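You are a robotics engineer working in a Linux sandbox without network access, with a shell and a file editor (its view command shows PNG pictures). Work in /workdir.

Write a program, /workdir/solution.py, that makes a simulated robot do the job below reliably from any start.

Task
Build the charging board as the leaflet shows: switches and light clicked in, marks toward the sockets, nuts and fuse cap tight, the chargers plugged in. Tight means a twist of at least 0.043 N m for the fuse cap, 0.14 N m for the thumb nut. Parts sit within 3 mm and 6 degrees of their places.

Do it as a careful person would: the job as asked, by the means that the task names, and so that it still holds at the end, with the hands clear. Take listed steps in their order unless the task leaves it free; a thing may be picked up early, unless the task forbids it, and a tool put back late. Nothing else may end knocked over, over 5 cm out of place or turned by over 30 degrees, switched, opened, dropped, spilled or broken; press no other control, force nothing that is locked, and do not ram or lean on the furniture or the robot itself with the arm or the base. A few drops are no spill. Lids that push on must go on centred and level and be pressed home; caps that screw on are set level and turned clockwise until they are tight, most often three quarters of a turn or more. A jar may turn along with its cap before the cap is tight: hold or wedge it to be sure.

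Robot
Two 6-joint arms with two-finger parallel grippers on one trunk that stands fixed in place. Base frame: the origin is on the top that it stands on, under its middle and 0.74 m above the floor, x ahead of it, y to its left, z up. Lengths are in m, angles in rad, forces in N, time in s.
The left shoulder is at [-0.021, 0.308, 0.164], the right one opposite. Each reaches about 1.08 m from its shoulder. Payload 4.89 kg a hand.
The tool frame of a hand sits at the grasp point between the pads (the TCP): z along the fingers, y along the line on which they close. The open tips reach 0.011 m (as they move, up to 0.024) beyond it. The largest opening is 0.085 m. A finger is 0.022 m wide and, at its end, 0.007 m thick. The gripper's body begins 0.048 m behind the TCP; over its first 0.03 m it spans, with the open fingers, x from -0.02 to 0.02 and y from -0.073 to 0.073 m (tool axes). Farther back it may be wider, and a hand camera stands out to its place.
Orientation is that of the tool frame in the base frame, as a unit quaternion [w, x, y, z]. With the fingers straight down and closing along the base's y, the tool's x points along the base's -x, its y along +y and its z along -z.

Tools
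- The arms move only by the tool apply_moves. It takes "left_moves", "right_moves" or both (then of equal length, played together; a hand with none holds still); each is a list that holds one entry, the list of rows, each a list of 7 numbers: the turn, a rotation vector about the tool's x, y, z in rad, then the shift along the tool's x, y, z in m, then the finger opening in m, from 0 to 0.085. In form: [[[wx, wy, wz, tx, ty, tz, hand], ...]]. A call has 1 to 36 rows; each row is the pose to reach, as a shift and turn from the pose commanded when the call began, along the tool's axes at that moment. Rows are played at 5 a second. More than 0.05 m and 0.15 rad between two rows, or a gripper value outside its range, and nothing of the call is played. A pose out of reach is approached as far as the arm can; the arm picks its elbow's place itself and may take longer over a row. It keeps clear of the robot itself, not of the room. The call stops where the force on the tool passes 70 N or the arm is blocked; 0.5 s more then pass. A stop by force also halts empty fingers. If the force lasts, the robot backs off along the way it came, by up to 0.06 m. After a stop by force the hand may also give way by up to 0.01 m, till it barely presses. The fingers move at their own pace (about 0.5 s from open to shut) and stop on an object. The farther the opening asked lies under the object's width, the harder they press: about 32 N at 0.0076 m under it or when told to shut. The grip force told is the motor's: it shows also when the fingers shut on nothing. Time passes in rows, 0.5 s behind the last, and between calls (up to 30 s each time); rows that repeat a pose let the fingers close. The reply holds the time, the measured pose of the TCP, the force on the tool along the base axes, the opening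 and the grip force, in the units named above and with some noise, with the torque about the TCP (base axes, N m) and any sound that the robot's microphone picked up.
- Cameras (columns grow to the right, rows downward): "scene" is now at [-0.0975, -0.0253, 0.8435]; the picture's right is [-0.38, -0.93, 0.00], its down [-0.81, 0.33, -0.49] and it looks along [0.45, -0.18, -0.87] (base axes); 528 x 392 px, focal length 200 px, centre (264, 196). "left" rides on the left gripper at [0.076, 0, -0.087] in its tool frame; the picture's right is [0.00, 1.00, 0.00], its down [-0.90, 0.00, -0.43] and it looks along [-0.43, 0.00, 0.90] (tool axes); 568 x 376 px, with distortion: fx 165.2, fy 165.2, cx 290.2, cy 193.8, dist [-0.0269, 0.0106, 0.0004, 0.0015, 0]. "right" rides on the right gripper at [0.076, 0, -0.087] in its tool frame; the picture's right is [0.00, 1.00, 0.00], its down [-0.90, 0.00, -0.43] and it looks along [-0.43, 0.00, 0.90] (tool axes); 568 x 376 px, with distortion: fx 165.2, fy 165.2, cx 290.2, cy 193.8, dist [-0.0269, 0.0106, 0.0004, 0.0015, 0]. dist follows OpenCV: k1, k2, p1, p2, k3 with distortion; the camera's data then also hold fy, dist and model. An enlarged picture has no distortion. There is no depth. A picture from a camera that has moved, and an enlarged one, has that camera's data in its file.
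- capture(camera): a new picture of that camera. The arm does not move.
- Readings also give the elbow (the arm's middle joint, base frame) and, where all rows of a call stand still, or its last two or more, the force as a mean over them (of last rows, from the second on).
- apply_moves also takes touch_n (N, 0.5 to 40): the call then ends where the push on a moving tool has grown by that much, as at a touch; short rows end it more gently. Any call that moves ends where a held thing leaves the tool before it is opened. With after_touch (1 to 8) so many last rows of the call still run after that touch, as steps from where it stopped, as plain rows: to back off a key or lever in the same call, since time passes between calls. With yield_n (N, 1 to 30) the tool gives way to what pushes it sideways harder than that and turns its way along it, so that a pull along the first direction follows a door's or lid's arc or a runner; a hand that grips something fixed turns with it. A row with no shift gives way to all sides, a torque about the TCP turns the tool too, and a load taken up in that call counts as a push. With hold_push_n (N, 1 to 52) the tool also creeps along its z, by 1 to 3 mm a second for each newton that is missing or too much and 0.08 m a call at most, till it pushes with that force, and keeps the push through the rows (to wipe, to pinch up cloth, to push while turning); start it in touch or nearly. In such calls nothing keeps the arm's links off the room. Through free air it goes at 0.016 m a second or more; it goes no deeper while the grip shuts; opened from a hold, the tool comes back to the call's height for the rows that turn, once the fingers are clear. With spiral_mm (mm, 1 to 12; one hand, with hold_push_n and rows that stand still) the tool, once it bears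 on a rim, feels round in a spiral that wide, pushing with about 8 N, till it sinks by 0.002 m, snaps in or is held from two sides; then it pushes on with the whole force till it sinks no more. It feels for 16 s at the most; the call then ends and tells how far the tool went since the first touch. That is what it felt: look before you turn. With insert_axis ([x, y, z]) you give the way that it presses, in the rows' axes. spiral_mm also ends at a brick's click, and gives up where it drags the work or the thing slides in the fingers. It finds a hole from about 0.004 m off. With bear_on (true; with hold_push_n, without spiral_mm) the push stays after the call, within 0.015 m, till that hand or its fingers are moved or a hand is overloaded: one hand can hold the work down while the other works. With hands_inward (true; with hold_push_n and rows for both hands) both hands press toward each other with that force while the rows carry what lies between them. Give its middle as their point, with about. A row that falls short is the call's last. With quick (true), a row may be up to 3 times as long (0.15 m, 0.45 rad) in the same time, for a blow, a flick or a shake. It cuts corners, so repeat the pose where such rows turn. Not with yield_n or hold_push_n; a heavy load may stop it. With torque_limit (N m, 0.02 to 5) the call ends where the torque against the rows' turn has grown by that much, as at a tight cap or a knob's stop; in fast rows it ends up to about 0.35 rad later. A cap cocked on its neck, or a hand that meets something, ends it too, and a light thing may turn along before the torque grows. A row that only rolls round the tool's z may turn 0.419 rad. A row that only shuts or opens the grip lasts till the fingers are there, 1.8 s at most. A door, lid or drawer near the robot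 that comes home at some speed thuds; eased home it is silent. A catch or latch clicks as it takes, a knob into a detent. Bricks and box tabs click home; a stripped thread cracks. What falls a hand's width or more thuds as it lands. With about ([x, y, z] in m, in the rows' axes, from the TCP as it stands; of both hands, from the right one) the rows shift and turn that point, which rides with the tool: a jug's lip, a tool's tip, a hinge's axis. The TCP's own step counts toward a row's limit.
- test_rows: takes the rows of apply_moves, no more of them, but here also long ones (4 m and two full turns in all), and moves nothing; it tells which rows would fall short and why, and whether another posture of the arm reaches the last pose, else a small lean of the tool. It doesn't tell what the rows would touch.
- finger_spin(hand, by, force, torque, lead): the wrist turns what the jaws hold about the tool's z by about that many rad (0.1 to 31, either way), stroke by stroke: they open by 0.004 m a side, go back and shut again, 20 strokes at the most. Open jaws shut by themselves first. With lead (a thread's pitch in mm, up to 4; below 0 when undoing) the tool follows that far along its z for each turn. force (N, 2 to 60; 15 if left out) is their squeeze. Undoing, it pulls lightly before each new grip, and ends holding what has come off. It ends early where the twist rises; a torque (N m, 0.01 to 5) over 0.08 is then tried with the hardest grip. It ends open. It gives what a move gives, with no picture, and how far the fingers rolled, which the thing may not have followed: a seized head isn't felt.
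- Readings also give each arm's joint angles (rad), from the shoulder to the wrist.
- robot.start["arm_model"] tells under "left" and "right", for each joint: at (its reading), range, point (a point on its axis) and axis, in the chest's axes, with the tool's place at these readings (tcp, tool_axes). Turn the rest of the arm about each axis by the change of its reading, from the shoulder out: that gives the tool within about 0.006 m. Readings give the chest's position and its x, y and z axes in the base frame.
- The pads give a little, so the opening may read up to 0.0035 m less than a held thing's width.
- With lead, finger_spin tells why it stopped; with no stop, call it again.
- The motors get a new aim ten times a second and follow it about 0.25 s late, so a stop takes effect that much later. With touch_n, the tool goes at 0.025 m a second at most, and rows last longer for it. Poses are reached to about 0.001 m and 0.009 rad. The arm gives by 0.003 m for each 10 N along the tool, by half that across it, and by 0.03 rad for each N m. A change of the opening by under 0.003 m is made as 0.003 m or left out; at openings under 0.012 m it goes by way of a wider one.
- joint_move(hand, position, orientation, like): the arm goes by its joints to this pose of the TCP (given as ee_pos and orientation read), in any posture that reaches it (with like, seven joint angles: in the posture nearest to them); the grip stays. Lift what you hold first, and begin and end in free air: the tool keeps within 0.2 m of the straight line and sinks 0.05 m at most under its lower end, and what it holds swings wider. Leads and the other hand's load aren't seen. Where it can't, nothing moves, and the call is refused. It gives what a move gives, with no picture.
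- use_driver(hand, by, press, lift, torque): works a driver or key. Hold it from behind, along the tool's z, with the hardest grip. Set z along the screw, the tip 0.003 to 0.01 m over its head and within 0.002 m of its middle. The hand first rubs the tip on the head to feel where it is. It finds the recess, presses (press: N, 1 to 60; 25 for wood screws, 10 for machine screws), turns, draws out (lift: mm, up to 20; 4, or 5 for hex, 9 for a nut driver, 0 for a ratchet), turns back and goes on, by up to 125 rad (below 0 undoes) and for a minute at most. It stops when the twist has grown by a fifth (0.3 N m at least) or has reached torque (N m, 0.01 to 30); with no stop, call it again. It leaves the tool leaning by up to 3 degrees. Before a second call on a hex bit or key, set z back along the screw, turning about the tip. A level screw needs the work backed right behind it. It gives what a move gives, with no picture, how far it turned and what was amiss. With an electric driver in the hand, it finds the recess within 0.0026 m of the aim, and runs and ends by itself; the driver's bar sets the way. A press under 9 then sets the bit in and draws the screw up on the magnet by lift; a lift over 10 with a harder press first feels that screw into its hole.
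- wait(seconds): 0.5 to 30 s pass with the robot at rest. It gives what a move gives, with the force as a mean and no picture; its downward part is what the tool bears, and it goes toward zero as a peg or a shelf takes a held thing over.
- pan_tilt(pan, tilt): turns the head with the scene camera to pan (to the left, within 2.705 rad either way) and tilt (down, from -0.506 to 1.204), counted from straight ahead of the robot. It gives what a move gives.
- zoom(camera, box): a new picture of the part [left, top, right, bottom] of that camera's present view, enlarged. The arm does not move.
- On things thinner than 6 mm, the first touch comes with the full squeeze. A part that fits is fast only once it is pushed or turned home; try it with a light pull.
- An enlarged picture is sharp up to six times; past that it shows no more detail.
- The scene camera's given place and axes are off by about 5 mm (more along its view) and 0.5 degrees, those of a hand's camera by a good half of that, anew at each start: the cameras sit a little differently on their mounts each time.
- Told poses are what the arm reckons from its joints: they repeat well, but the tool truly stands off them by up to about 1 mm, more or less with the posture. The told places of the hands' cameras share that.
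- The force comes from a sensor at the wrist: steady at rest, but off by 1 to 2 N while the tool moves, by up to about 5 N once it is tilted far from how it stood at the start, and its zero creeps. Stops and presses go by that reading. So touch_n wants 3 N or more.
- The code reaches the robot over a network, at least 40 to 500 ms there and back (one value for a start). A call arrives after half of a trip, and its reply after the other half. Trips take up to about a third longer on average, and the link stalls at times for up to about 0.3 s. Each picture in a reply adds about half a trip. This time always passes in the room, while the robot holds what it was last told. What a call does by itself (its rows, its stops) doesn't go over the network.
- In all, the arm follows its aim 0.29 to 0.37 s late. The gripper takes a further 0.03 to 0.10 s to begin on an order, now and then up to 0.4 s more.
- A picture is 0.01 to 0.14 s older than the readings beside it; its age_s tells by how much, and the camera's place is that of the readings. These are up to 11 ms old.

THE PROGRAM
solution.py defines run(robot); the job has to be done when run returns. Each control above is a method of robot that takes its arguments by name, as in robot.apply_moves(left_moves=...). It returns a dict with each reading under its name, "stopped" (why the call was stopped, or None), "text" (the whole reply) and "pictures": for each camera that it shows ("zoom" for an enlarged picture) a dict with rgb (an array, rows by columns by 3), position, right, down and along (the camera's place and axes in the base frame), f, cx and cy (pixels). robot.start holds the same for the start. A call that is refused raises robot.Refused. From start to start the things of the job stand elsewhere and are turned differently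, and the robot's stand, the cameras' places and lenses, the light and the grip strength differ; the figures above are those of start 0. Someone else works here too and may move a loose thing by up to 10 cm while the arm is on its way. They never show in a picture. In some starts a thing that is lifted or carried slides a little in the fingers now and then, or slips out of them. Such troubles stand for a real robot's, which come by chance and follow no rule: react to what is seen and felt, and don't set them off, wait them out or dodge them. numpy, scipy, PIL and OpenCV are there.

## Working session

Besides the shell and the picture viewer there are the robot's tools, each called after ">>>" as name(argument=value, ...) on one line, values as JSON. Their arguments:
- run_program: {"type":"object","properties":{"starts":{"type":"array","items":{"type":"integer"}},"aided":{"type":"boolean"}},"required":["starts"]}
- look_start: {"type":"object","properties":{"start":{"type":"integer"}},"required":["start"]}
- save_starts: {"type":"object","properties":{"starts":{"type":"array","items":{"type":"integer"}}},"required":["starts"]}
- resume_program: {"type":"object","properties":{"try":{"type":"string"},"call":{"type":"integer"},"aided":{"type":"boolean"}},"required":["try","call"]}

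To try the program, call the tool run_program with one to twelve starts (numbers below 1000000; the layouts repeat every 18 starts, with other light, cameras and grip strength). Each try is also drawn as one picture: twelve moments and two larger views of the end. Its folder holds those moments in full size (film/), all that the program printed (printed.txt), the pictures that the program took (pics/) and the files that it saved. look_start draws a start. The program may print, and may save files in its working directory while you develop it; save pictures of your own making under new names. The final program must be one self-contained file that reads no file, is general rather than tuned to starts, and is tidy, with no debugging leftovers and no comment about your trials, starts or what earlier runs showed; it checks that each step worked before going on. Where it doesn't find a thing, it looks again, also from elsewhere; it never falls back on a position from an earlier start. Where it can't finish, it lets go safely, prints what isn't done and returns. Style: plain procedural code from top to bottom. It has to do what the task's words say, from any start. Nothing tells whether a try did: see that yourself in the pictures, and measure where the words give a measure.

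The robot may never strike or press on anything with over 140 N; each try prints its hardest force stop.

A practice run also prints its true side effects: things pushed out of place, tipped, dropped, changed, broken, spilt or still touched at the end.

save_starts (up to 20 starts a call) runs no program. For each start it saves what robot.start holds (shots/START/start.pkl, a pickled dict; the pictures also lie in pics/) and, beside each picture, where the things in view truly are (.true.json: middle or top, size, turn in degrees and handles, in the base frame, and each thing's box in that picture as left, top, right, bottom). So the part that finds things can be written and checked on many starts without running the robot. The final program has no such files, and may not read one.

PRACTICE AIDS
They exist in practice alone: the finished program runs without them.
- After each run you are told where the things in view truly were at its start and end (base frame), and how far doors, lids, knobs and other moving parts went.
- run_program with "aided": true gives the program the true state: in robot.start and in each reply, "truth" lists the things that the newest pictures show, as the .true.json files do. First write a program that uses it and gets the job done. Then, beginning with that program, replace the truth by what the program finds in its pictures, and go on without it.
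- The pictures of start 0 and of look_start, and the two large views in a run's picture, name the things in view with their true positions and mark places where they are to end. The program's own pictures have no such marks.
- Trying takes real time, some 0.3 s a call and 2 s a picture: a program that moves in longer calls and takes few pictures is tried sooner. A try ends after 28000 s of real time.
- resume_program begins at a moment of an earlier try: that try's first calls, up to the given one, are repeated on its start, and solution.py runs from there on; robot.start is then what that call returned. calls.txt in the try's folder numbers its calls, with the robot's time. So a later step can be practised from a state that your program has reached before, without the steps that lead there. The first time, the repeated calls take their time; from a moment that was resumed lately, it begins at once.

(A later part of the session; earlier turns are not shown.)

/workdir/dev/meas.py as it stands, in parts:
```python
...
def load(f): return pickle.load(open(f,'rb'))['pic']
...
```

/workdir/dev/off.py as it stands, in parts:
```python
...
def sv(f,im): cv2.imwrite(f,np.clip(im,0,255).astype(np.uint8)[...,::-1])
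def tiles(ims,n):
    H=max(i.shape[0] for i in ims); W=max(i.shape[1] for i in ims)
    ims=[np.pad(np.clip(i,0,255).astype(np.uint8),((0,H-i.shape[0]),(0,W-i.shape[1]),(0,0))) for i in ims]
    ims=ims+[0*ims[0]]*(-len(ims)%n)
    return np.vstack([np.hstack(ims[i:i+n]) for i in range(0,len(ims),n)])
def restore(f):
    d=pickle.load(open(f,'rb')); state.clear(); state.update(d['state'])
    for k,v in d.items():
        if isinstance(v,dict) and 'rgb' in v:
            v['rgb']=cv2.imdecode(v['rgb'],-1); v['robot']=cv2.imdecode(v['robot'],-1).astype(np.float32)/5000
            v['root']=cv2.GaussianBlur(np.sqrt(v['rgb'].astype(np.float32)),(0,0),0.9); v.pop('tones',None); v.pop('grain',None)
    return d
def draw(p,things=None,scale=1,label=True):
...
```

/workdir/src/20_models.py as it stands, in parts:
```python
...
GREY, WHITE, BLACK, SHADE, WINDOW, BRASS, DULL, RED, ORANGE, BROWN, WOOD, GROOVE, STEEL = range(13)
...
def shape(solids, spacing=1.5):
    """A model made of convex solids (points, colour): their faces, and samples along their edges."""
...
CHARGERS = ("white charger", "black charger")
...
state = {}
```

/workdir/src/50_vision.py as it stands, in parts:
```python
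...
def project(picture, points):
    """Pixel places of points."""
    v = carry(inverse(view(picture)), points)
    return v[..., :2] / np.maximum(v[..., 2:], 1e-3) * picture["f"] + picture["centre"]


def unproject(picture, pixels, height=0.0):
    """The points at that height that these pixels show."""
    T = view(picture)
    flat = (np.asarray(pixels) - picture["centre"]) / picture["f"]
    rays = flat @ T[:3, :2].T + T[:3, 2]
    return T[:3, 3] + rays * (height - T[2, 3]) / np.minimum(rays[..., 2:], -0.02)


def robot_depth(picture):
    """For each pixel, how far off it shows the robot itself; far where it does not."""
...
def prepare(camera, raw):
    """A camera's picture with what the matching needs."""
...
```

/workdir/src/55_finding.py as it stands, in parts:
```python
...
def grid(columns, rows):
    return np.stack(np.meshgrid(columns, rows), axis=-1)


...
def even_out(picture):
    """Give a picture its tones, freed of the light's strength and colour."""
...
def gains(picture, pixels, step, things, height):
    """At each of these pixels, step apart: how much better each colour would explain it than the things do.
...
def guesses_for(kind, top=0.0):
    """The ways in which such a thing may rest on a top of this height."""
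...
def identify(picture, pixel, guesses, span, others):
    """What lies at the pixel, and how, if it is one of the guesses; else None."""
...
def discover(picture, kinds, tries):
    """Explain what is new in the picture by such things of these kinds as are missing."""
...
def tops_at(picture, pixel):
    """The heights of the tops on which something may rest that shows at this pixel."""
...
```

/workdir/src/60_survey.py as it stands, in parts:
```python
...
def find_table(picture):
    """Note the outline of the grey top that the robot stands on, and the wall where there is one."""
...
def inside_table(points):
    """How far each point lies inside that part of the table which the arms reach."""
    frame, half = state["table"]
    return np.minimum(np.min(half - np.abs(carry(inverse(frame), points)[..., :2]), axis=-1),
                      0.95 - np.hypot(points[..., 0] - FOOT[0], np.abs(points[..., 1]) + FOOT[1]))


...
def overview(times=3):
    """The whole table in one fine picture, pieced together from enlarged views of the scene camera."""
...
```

```bash
cd /workdir && tail -n +17 /tmp/bash_jobs.1000/e41bb6e774c9/stdout; cat /tmp/bash_jobs.1000/e41bb6e774c9/stderr
```

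```text
  small switch   [-0.03    0.1162  0.011 ] up [1 0 0] score 7.3 fill 2.59 seen 1.00 sup 0.79 err [ 5. -4.  0.] dyaw 155
  fuse cap       [ 0.4255 -0.4822  0.0095] up [ 0  0 -1] score 2.8 fill 2.83 seen 1.00 sup 1.00 err [12. -5. -0.] dyaw -45
runs/017_start19/overview.pkl 3.2 45.6 rej 3 missing {}
  black charger  [ 0.4232 -0.7454  0.021 ] up [1 0 0] score 10.9 fill 1.10 seen 1.00 sup 0.91 
runs/017_start20/overview.pkl 2.2 51.6 rej 3 missing {}
  leaflet        [ 0.5624 -0.0455  0.1311] up [0 0 1] score 8789.4 fill 3.03 seen 1.00 sup 0.79 
  fuse cap       [ 0.4587 -0.6666  0.0095] up [ 0  0 -1] score 2.5 fill 2.29 seen 1.00 sup 0.98 err [-1. -8. -1.] dyaw -124
runs/017_start21/overview.pkl 2.1 41.1 rej 1 missing {}
  stand          [ 0.5655 -0.4915  0.0065] up [0 0 1] score 11.3 fill 3.50 seen 1.00 sup 0.78 
  fuse cap       [ 0.2499 -0.4101  0.0095] up [ 0  0 -1] score 2.1 fill 2.91 seen 1.00 sup 0.98 err [ 2. -5. -1.] dyaw 38
runs/017_start22/overview.pkl 2.8 45.3 rej 3 missing {}
  rack           [ 0.6444 -0.5297  0.015 ] up [0 0 1] score 756.2 fill 3.64 seen 1.00 sup 0.77 
  black charger  [ 0.3281 -0.5464  0.021 ] up [1 0 0] score 8.3 fill 0.91 seen 1.00 sup 0.92 err [-258.  -98.    0.] dyaw 72
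  white charger  [ 0.7982 -0.4652  0.021 ] up [1 0 0] score 17.1 fill 2.45 seen 1.00 sup 0.92 err [212. -17.   0.] dyaw 91
  black charger  [ 0.733  -0.5643  0.021 ] up [1 0 0] score 36.6 fill 2.84 seen 1.00 sup 0.92 err [ 147. -116.   -0.] dyaw 152
  fuse cap       [ 0.2745 -0.4762  0.0095] up [ 0  0 -1] score 2.0 fill 2.55 seen 1.00 sup 1.00 err [ 2.  3. -0.] dyaw -57
runs/017_start24/overview.pkl 3.0 47.4 rej 12 missing {'black charger': 1}
  leaflet        [ 0.6924 -0.1461  0.1311] up [0 0 1] score 8357.2 fill 3.12 seen 1.00 sup 0.76 
  small switch   [ 0.3387 -0.6381  0.011 ] up [-1  0  0] score 6.1 fill 2.25 seen 1.00 sup 0.62 err [ 129. -180.   -0.] dyaw -62
  black charger  [ 0.4544 -0.7178  0.021 ] up [1 0 0] score 12.3 fill 1.77 seen 1.00 sup 0.99 err [-400. -262.    0.] dyaw -98
  white charger  [ 0.7128 -0.4004  0.021 ] up [1 0 0] score 21.8 fill 2.46 seen 1.00 sup 0.96 err [-141.   56.    0.] dyaw -116
runs/017_start28/overview.pkl 3.2 34.4 rej 3 missing {}
  base           [ 0.3577 -0.3364  0.028 ] up [0 0 1] score 2827.7 fill 3.24 seen 1.00 sup 0.71 err [-7.  8.  2.] dyaw 0
  rack           [ 0.635  -0.5248  0.015 ] up [0 0 1] score 725.8 fill 3.61 seen 1.00 sup 0.72 
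  black charger  [ 0.8075 -0.4619  0.021 ] up [1 0 0] score 28.1 fill 2.96 seen 1.00 sup 0.70 
  black charger  [ 0.7171 -0.6389  0.021 ] up [1 0 0] score 10.2 fill 2.66 seen 1.00 sup 0.57 
runs/017_start30/overview.pkl 2.5 45.4 rej 12 missing {'white charger': 1}
  leaflet        [0.5107 0.0283 0.1311] up [0 0 1] score 7131.7 fill 2.90 seen 0.94 sup 0.75 
  black charger  [ 0.6406 -0.2678  0.021 ] up [1 0 0] score 30.6 fill 2.92 seen 1.00 sup 0.76 
  black charger  [ 0.5631 -0.4694  0.022 ] up [ 0 -1  0] score 23.1 fill 2.87 seen 1.00 sup 0.67 
  small switch   [-0.124  -0.1917  0.011 ] up [1 0 0] score 3.3 fill 0.90 seen 1.00 sup 0.89 err [10.  6.  0.] dyaw 155
runs/017_start31/overview.pkl 2.1 31.0 rej 1 missing {}
  leaflet        [ 0.57   -0.0286  0.1311] up [0 0 1] score 10771.6 fill 3.11 seen 0.98 sup 0.72 
  socket         [ 0.0748 -0.2257  0.015 ] up [0 0 1] score 42.0 fill 3.30 seen 1.00 sup 0.99 err [-133.  -81.    0.] dyaw 84
  black charger  [ 0.8003 -0.4657  0.021 ] up [1 0 0] score 18.9 fill 2.85 seen 1.00 sup 0.70 err [213. -19.  -0.] dyaw -44
  white charger  [ 0.4478 -0.6651  0.021 ] up [1 0 0] score 14.2 fill 1.84 seen 1.00 sup 0.86 err [-139. -218.    0.] dyaw 151
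  black charger  [ 0.7512 -0.3819  0.021 ] up [1 0 0] score 22.4 fill 2.82 seen 1.00 sup 0.84 err [164.  65.   0.] dyaw -179
runs/017_start32/overview.pkl 2.8 45.2 rej 5 missing {}
  rack           [0.1487 0.0871 0.015 ] up [0 0 1] score 532.8 fill 3.24 seen 1.00 sup 0.79 
  pilot light    [0.0885 0.3431 0.0069] up [-1  0  0] score 0.0 fill 2.15 seen 0.43 sup 0.56 err [-561.   75.   -0.] dyaw -3
runs/017_start33/overview.pkl 2.5 38.4 rej 0 missing {}
  leaflet        [ 0.6068 -0.0163  0.1311] up [0 0 1] score 7643.1 fill 2.99 seen 0.96 sup 0.56 
  cover          [ 0.5375 -0.1988  0.0105] up [0 0 1] score 3297.8 fill 2.84 seen 1.00 sup 0.70 err [ 5. -8. -0.] dyaw -0
  base           [ 0.3457 -0.3263  0.028 ] up [0 0 1] score 2982.0 fill 3.50 seen 1.00 sup 0.58 err [ 2. -9.  2.] dyaw -0
  socket         [ 0.1004 -0.2326  0.015 ] up [0 0 1] score 37.9 fill 3.05 seen 1.00 sup 0.75 err [-2. -8.  0.] dyaw 0
  fuse cap       [ 0.2983 -0.5258  0.0095] up [ 0  0 -1] score 1.8 fill 2.24 seen 1.00 sup 0.99 err [  1. -13.  -1.] dyaw 170
runs/017_start34/overview.pkl 2.2 33.9 rej 2 missing {}
  leaflet        [0.6731 0.0619 0.1311] up [0 0 1] score 8692.6 fill 2.85 seen 0.94 sup 0.72 
  cover          [0.493  0.2347 0.0105] up [0 0 1] score 3194.5 fill 2.80 seen 1.00 sup 0.77 err [ 8.  9. -0.] dyaw -0
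  base           [0.3716 0.3531 0.028 ] up [0 0 1] score 3031.1 fill 3.44 seen 1.00 sup 0.75 err [ 9. 11.  2.] dyaw -0
  stand          [0.1554 0.2181 0.0065] up [0 0 1] score 13.5 fill 3.69 seen 1.00 sup 0.68 
  white charger  [0.309  0.0709 0.021 ] up [1 0 0] score 24.2 fill 3.00 seen 1.00 sup 0.97 err [125. 177.   0.] dyaw 60
  black charger  [ 0.1395 -0.003   0.021 ] up [1 0 0] score 9.1 fill 2.77 seen 1.00 sup 0.88 err [-44. 103.   0.] dyaw 55
  small switch   [0.5312 0.5742 0.019 ] up [0 1 0] score 5.2 fill 2.07 seen 1.00 sup 0.61 err [ 5. 11.  8.] dyaw 165
  fuse cap       [0.2608 0.1315 0.0095] up [ 0  0 -1] score 2.1 fill 2.94 seen 1.00 sup 1.00 err [ 5.  8. -0.] dyaw 167
  black charger  [-0.0107  0.2041  0.021 ] up [1 0 0] score 14.1 fill 2.30 seen 1.00 sup 0.89 err [-195.  310.    0.] dyaw 3
  pilot light    [0.0952 0.0167 0.0069] up [-1  0  0] score 0.2 fill 2.54 seen 0.48 sup 0.58 err [-370.   -4.   -0.] dyaw 51
runs/017_start35/overview.pkl 2.4 41.2 rej 3 missing {}
  leaflet        [0.6151 0.0215 0.1311] up [0 0 1] score 8734.7 fill 3.04 seen 0.96 sup 0.72 
  stand          [0.2569 0.0956 0.0065] up [0 0 1] score 12.8 fill 3.78 seen 1.00 sup 0.70 

real	3m28.037s
user	3m40.522s
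sys	0m4.032s

real	8m59.169s
user	7m50.210s
sys	0m12.588s
```

View /workdir/tmp/a1.png

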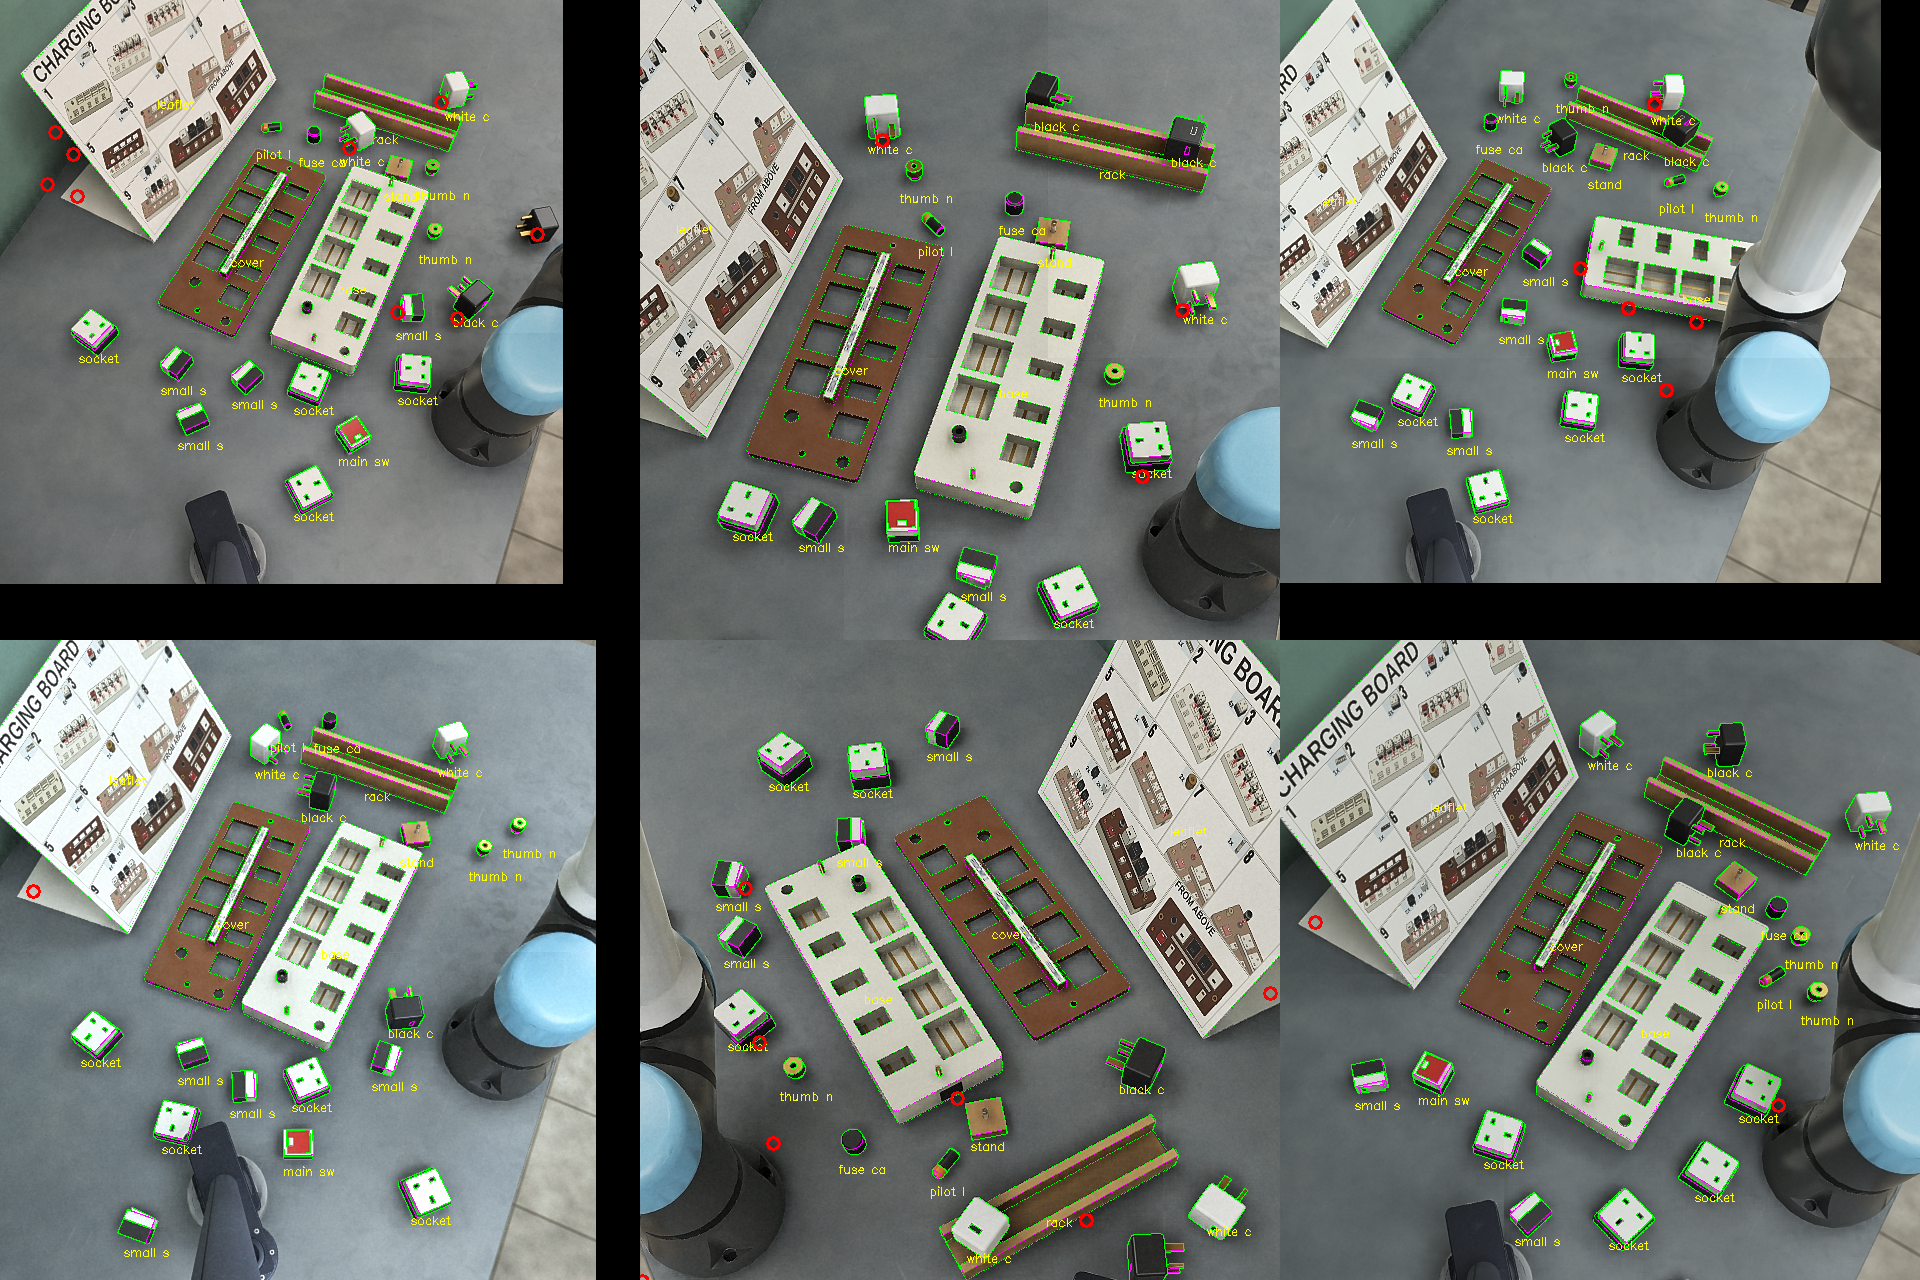

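```bash
cd /workdir && python -c "
import cv2,pickle
im=cv2.imread('tmp/a.png'); print(im.shape)
cv2.imwrite('tmp/a1.png',im[:1280]); cv2.imwrite('tmp/a2.png',im[1280:])
d=pickle.load(open('runs/017_start30/overview.pkl','rb'))
t=d['truth']; print(type(t), len(t))
for x in t: print(x)
" | cut -c1-260
```

```text
(2560, 1920, 3)
<class 'list'> 16
{'name': 'charging board base', 'centre': [0.219, -0.186, 0.026], 'size': [0.352, 0.136, 0.052], 'yaw': -43.0, 'tilt': 0, 'foot_top_z': [0.0, 0.052]}
{'name': 'socket module', 'centre': [-0.013, 0.134, 0.015], 'size': [0.05, 0.05, 0.03], 'yaw': -17.0, 'tilt': 0, 'foot_top_z': [0.0, 0.03]}
{'name': 'socket module', 'centre': [0.002, -0.22, 0.015], 'size': [0.05, 0.05, 0.03], 'yaw': 37.0, 'tilt': 0, 'foot_top_z': [0.0, 0.03]}
{'name': 'socket module', 'centre': [0.088, 0.254, 0.015], 'size': [0.05, 0.05, 0.03], 'yaw': -24.0, 'tilt': 0, 'foot_top_z': [0.0, 0.03]}
{'name': 'socket module', 'centre': [0.121, 0.046, 0.015], 'size': [0.05, 0.05, 0.03], 'yaw': -15.0, 'tilt': 0, 'foot_top_z': [0.0, 0.03]}
{'name': 'board cover', 'centre': [0.341, -0.083, 0.011], 'size': [0.35, 0.136, 0.021], 'yaw': -45.0, 'tilt': 0, 'foot_top_z': [0.0, 0.021]}
{'name': 'fuse', 'centre': [0.266, -0.402, 0.017], 'size': [0.006, 0.006, 0.025], 'yaw': -61.0, 'tilt': 0, 'foot_top_z': [0.004, 0.029]}
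{'name': 'small switch', 'centre': [-0.098, 0.101, 0.011], 'size': [0.022, 0.038, 0.034], 'yaw': -160.0, 'tilt': 90, 'foot_top_z': [0.0, 0.022]}
{'name': 'small switch', 'centre': [0.106, -0.289, 0.011], 'size': [0.022, 0.038, 0.034], 'yaw': -110.0, 'tilt': 90, 'foot_top_z': [0.0, 0.022]}
{'name': 'small switch', 'centre': [0.235, 0.201, 0.011], 'size': [0.022, 0.038, 0.034], 'yaw': 53.0, 'tilt': 90, 'foot_top_z': [0.0, 0.022]}
{'name': 'small switch', 'centre': [-0.134, -0.198, 0.011], 'size': [0.022, 0.038, 0.034], 'yaw': 138.0, 'tilt': 90, 'foot_top_z': [0.0, 0.022]}
{'name': 'main switch', 'centre': [0.188, 0.122, 0.017], 'size': [0.034, 0.038, 0.034], 'yaw': 52.0, 'tilt': 0, 'foot_top_z': [0.0, 0.034]}
{'name': 'pilot light', 'centre': [0.332, -0.434, 0.007], 'size': [0.014, 0.014, 0.035], 'yaw': -116.0, 'tilt': 90, 'foot_top_z': [0.0, 0.014]}
{'name': 'thumb nut', 'centre': [0.189, -0.332, 0.009], 'size': [0.022, 0.021, 0.017], 'yaw': 73.0, 'tilt': 0, 'foot_top_z': [0.0, 0.017]}
{'name': 'thumb nut', 'centre': [0.48, -0.293, 0.009], 'size': [0.022, 0.021, 0.017], 'yaw': -163.0, 'tilt': 0, 'foot_top_z': [0.0, 0.017]}
{'name': 'fuse cap', 'centre': [0.544, -0.245, 0.01], 'size': [0.024, 0.024, 0.019], 'yaw': 16.0, 'tilt': 0, 'foot_top_z': [0.0, 0.019]}
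```

View /workdir/tmp/a1.png

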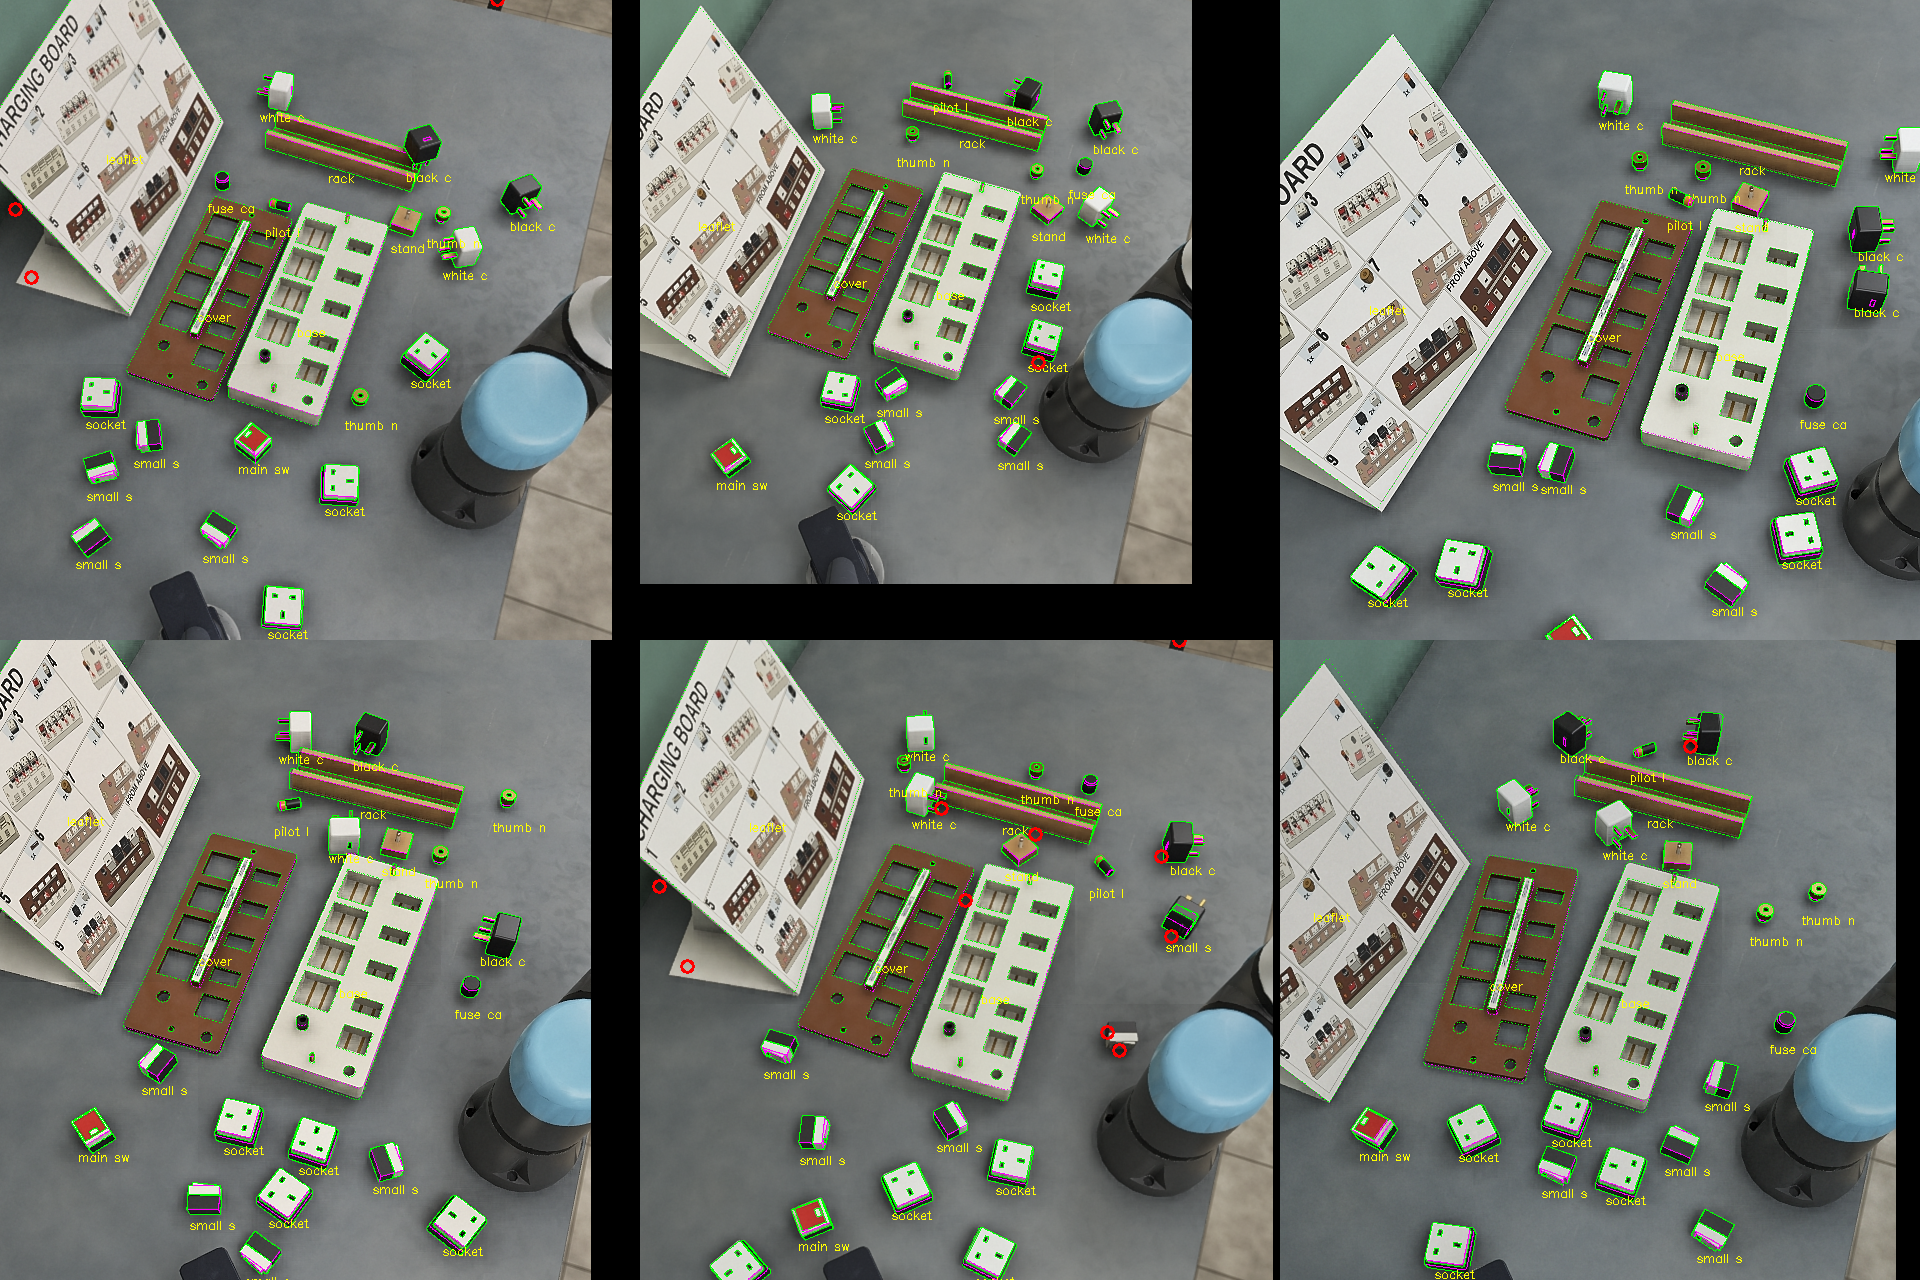

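View /workdir/tmp/a2.png

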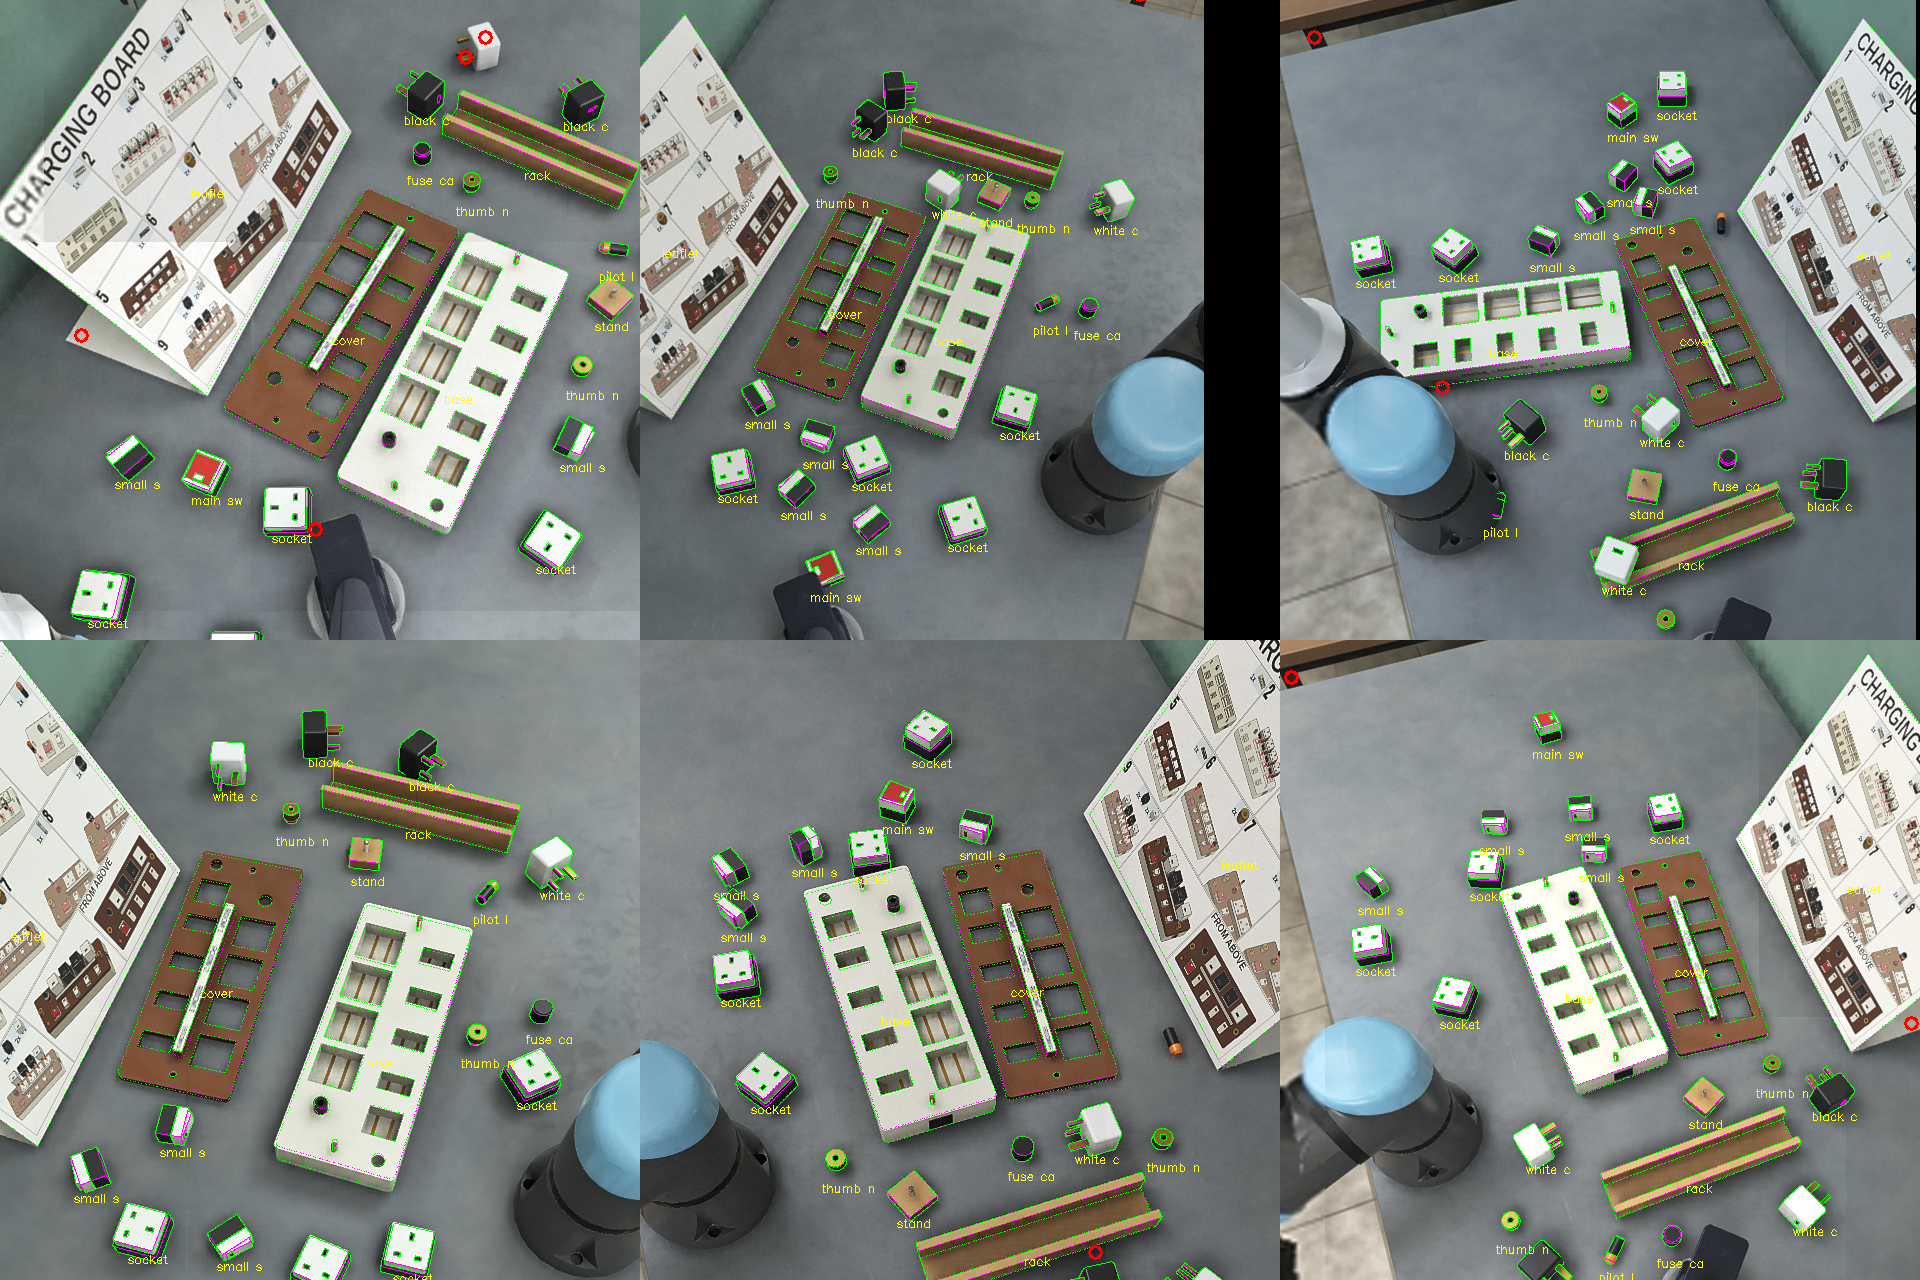

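```bash
cd /workdir && cat > tmp/t15.py <<'EOF'
exec(open('/workdir/dev/off.py').read())
# trace identify at given places
import os
def large(f):
    d=restore(f); p=d["picture"]; p["robot"]=robot_depth(p)
    if not isinstance(state['table'],tuple):
        raw=dict(rgb=cv2.resize(p['rgb'],None,fx=1/3,fy=1/3,interpolation=cv2.INTER_AREA),f=p['f']/3,cx=(p['centre'][0]+.5)/3,cy=(p['centre'][1]+.5)/3,position=p['told'][:3,3],right=p['told'][:3,0],down=p['told'][:3,1],along=p['told'][:3,2]); find_table(prepare('scene',raw))
    for k in ('leaflet','cover','base','rack'):
        p.pop('tones',None); discover(p,[k],3)
    p.pop('tones',None)
    return p
_pd=pin_down
def pin_down(picture,guesses,error,others):
    r=_pd(picture,guesses,error,others)
    print('    pin',[(g['kind'][:7],g['T'][2,:3].round().astype(int).tolist(),round(g['score']*1e4,1),round(g['fill'],2)) for g in guesses],'->',r['kind'],r['T'][2].round(3),'sc %.1f fill %.2f sup %.2f'%(r['score']*1e4,r['fill'],r['support']))
    last.append(r)
    return r
if __name__=='__main__':
  ims=[]
  for f,xyz in (('010_start0',(0.30,-0.655,0.02)),('017_start24',(0.3387,-0.6381,0.02)),('017_start30',None),('010_start5',(0.56,-0.70,0.04)),('010_start7',(0.594,-0.5933,0.04)),('017_start19',(0.6,-0.62,0.04))):
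    p=large(f'runs/{f}/overview.pkl'); even_out(p)
    px=grid(np.arange(0,p['rgb'].shape[1],2),np.arange(0,p['rgb'].shape[0],2))
    g=gains(p,px,2,state['things'],0.04)[0][...,[WHITE if xyz is None else BLACK]].max(2,initial=0); g=cv2.GaussianBlur(g,(0,0),5)
    c=project(p,np.array(xyz if xyz else (0.74,-0.36,0.02)))
    g*=np.linalg.norm(px-c,axis=2)<45
    pixel=px.reshape(-1,2)[g.argmax()].astype(float)
    print(f,unproject(p,pixel,0.02),'inside',inside_table(unproject(p,pixel,0.02)),tops_at(p,pixel)); last=[]
    r=identify(p,pixel,[x for top in tops_at(p,pixel) for k in CHARGERS+('small switch',) for x in guesses_for(k,top)],0.03,state['things'])
    print('  =>',r and r['kind'])
    u,v=pixel.astype(int); S=5
    a=cv2.resize(np.clip(p['rgb'],0,255).astype(np.uint8),None,fx=S,fy=S,interpolation=cv2.INTER_CUBIC)
    b=draw(p,last[-1:],S,False)
    ims+=[x[(v-40)*S:(v+40)*S,(u-40)*S:(u+40)*S] for x in (a,b)]
  sv('tmp/a.png',tiles(ims,4))
EOF
time python tmp/t15.py
```

```text
    pin [('leaflet', [0, 0, 1], np.float64(7805.6), np.float64(2.47))] -> leaflet [0. 0. 1. 0.] sc 10369.7 fill 2.61 sup 0.84Traceback (most recent call last):
  File "/workdir/tmp/t15.py", line 21, in <module>
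    p=large(f'runs/{f}/overview.pkl'); even_out(p)
  File "/workdir/tmp/t15.py", line 9, in large
    p.pop('tones',None); discover(p,[k],3)
                         ~~~~~~~~^^^^^^^^^
  File "/workdir/src/55_finding.py", line 227, in discover
    found = identify(picture, pixel, guesses, 0.7 * size, state["things"])
  File "/workdir/src/55_finding.py", line 190, in identify
    found = pin_down(picture, finer, 0.08 * radius + 0.001, others)
  File "/workdir/tmp/t15.py", line 16, in pin_down
    last.append(r)
    ^^^^
NameError: name 'last' is not defined. Did you mean: 'cast'?

real	0m1.622s
user	0m1.564s
sys	0m0.222s
```

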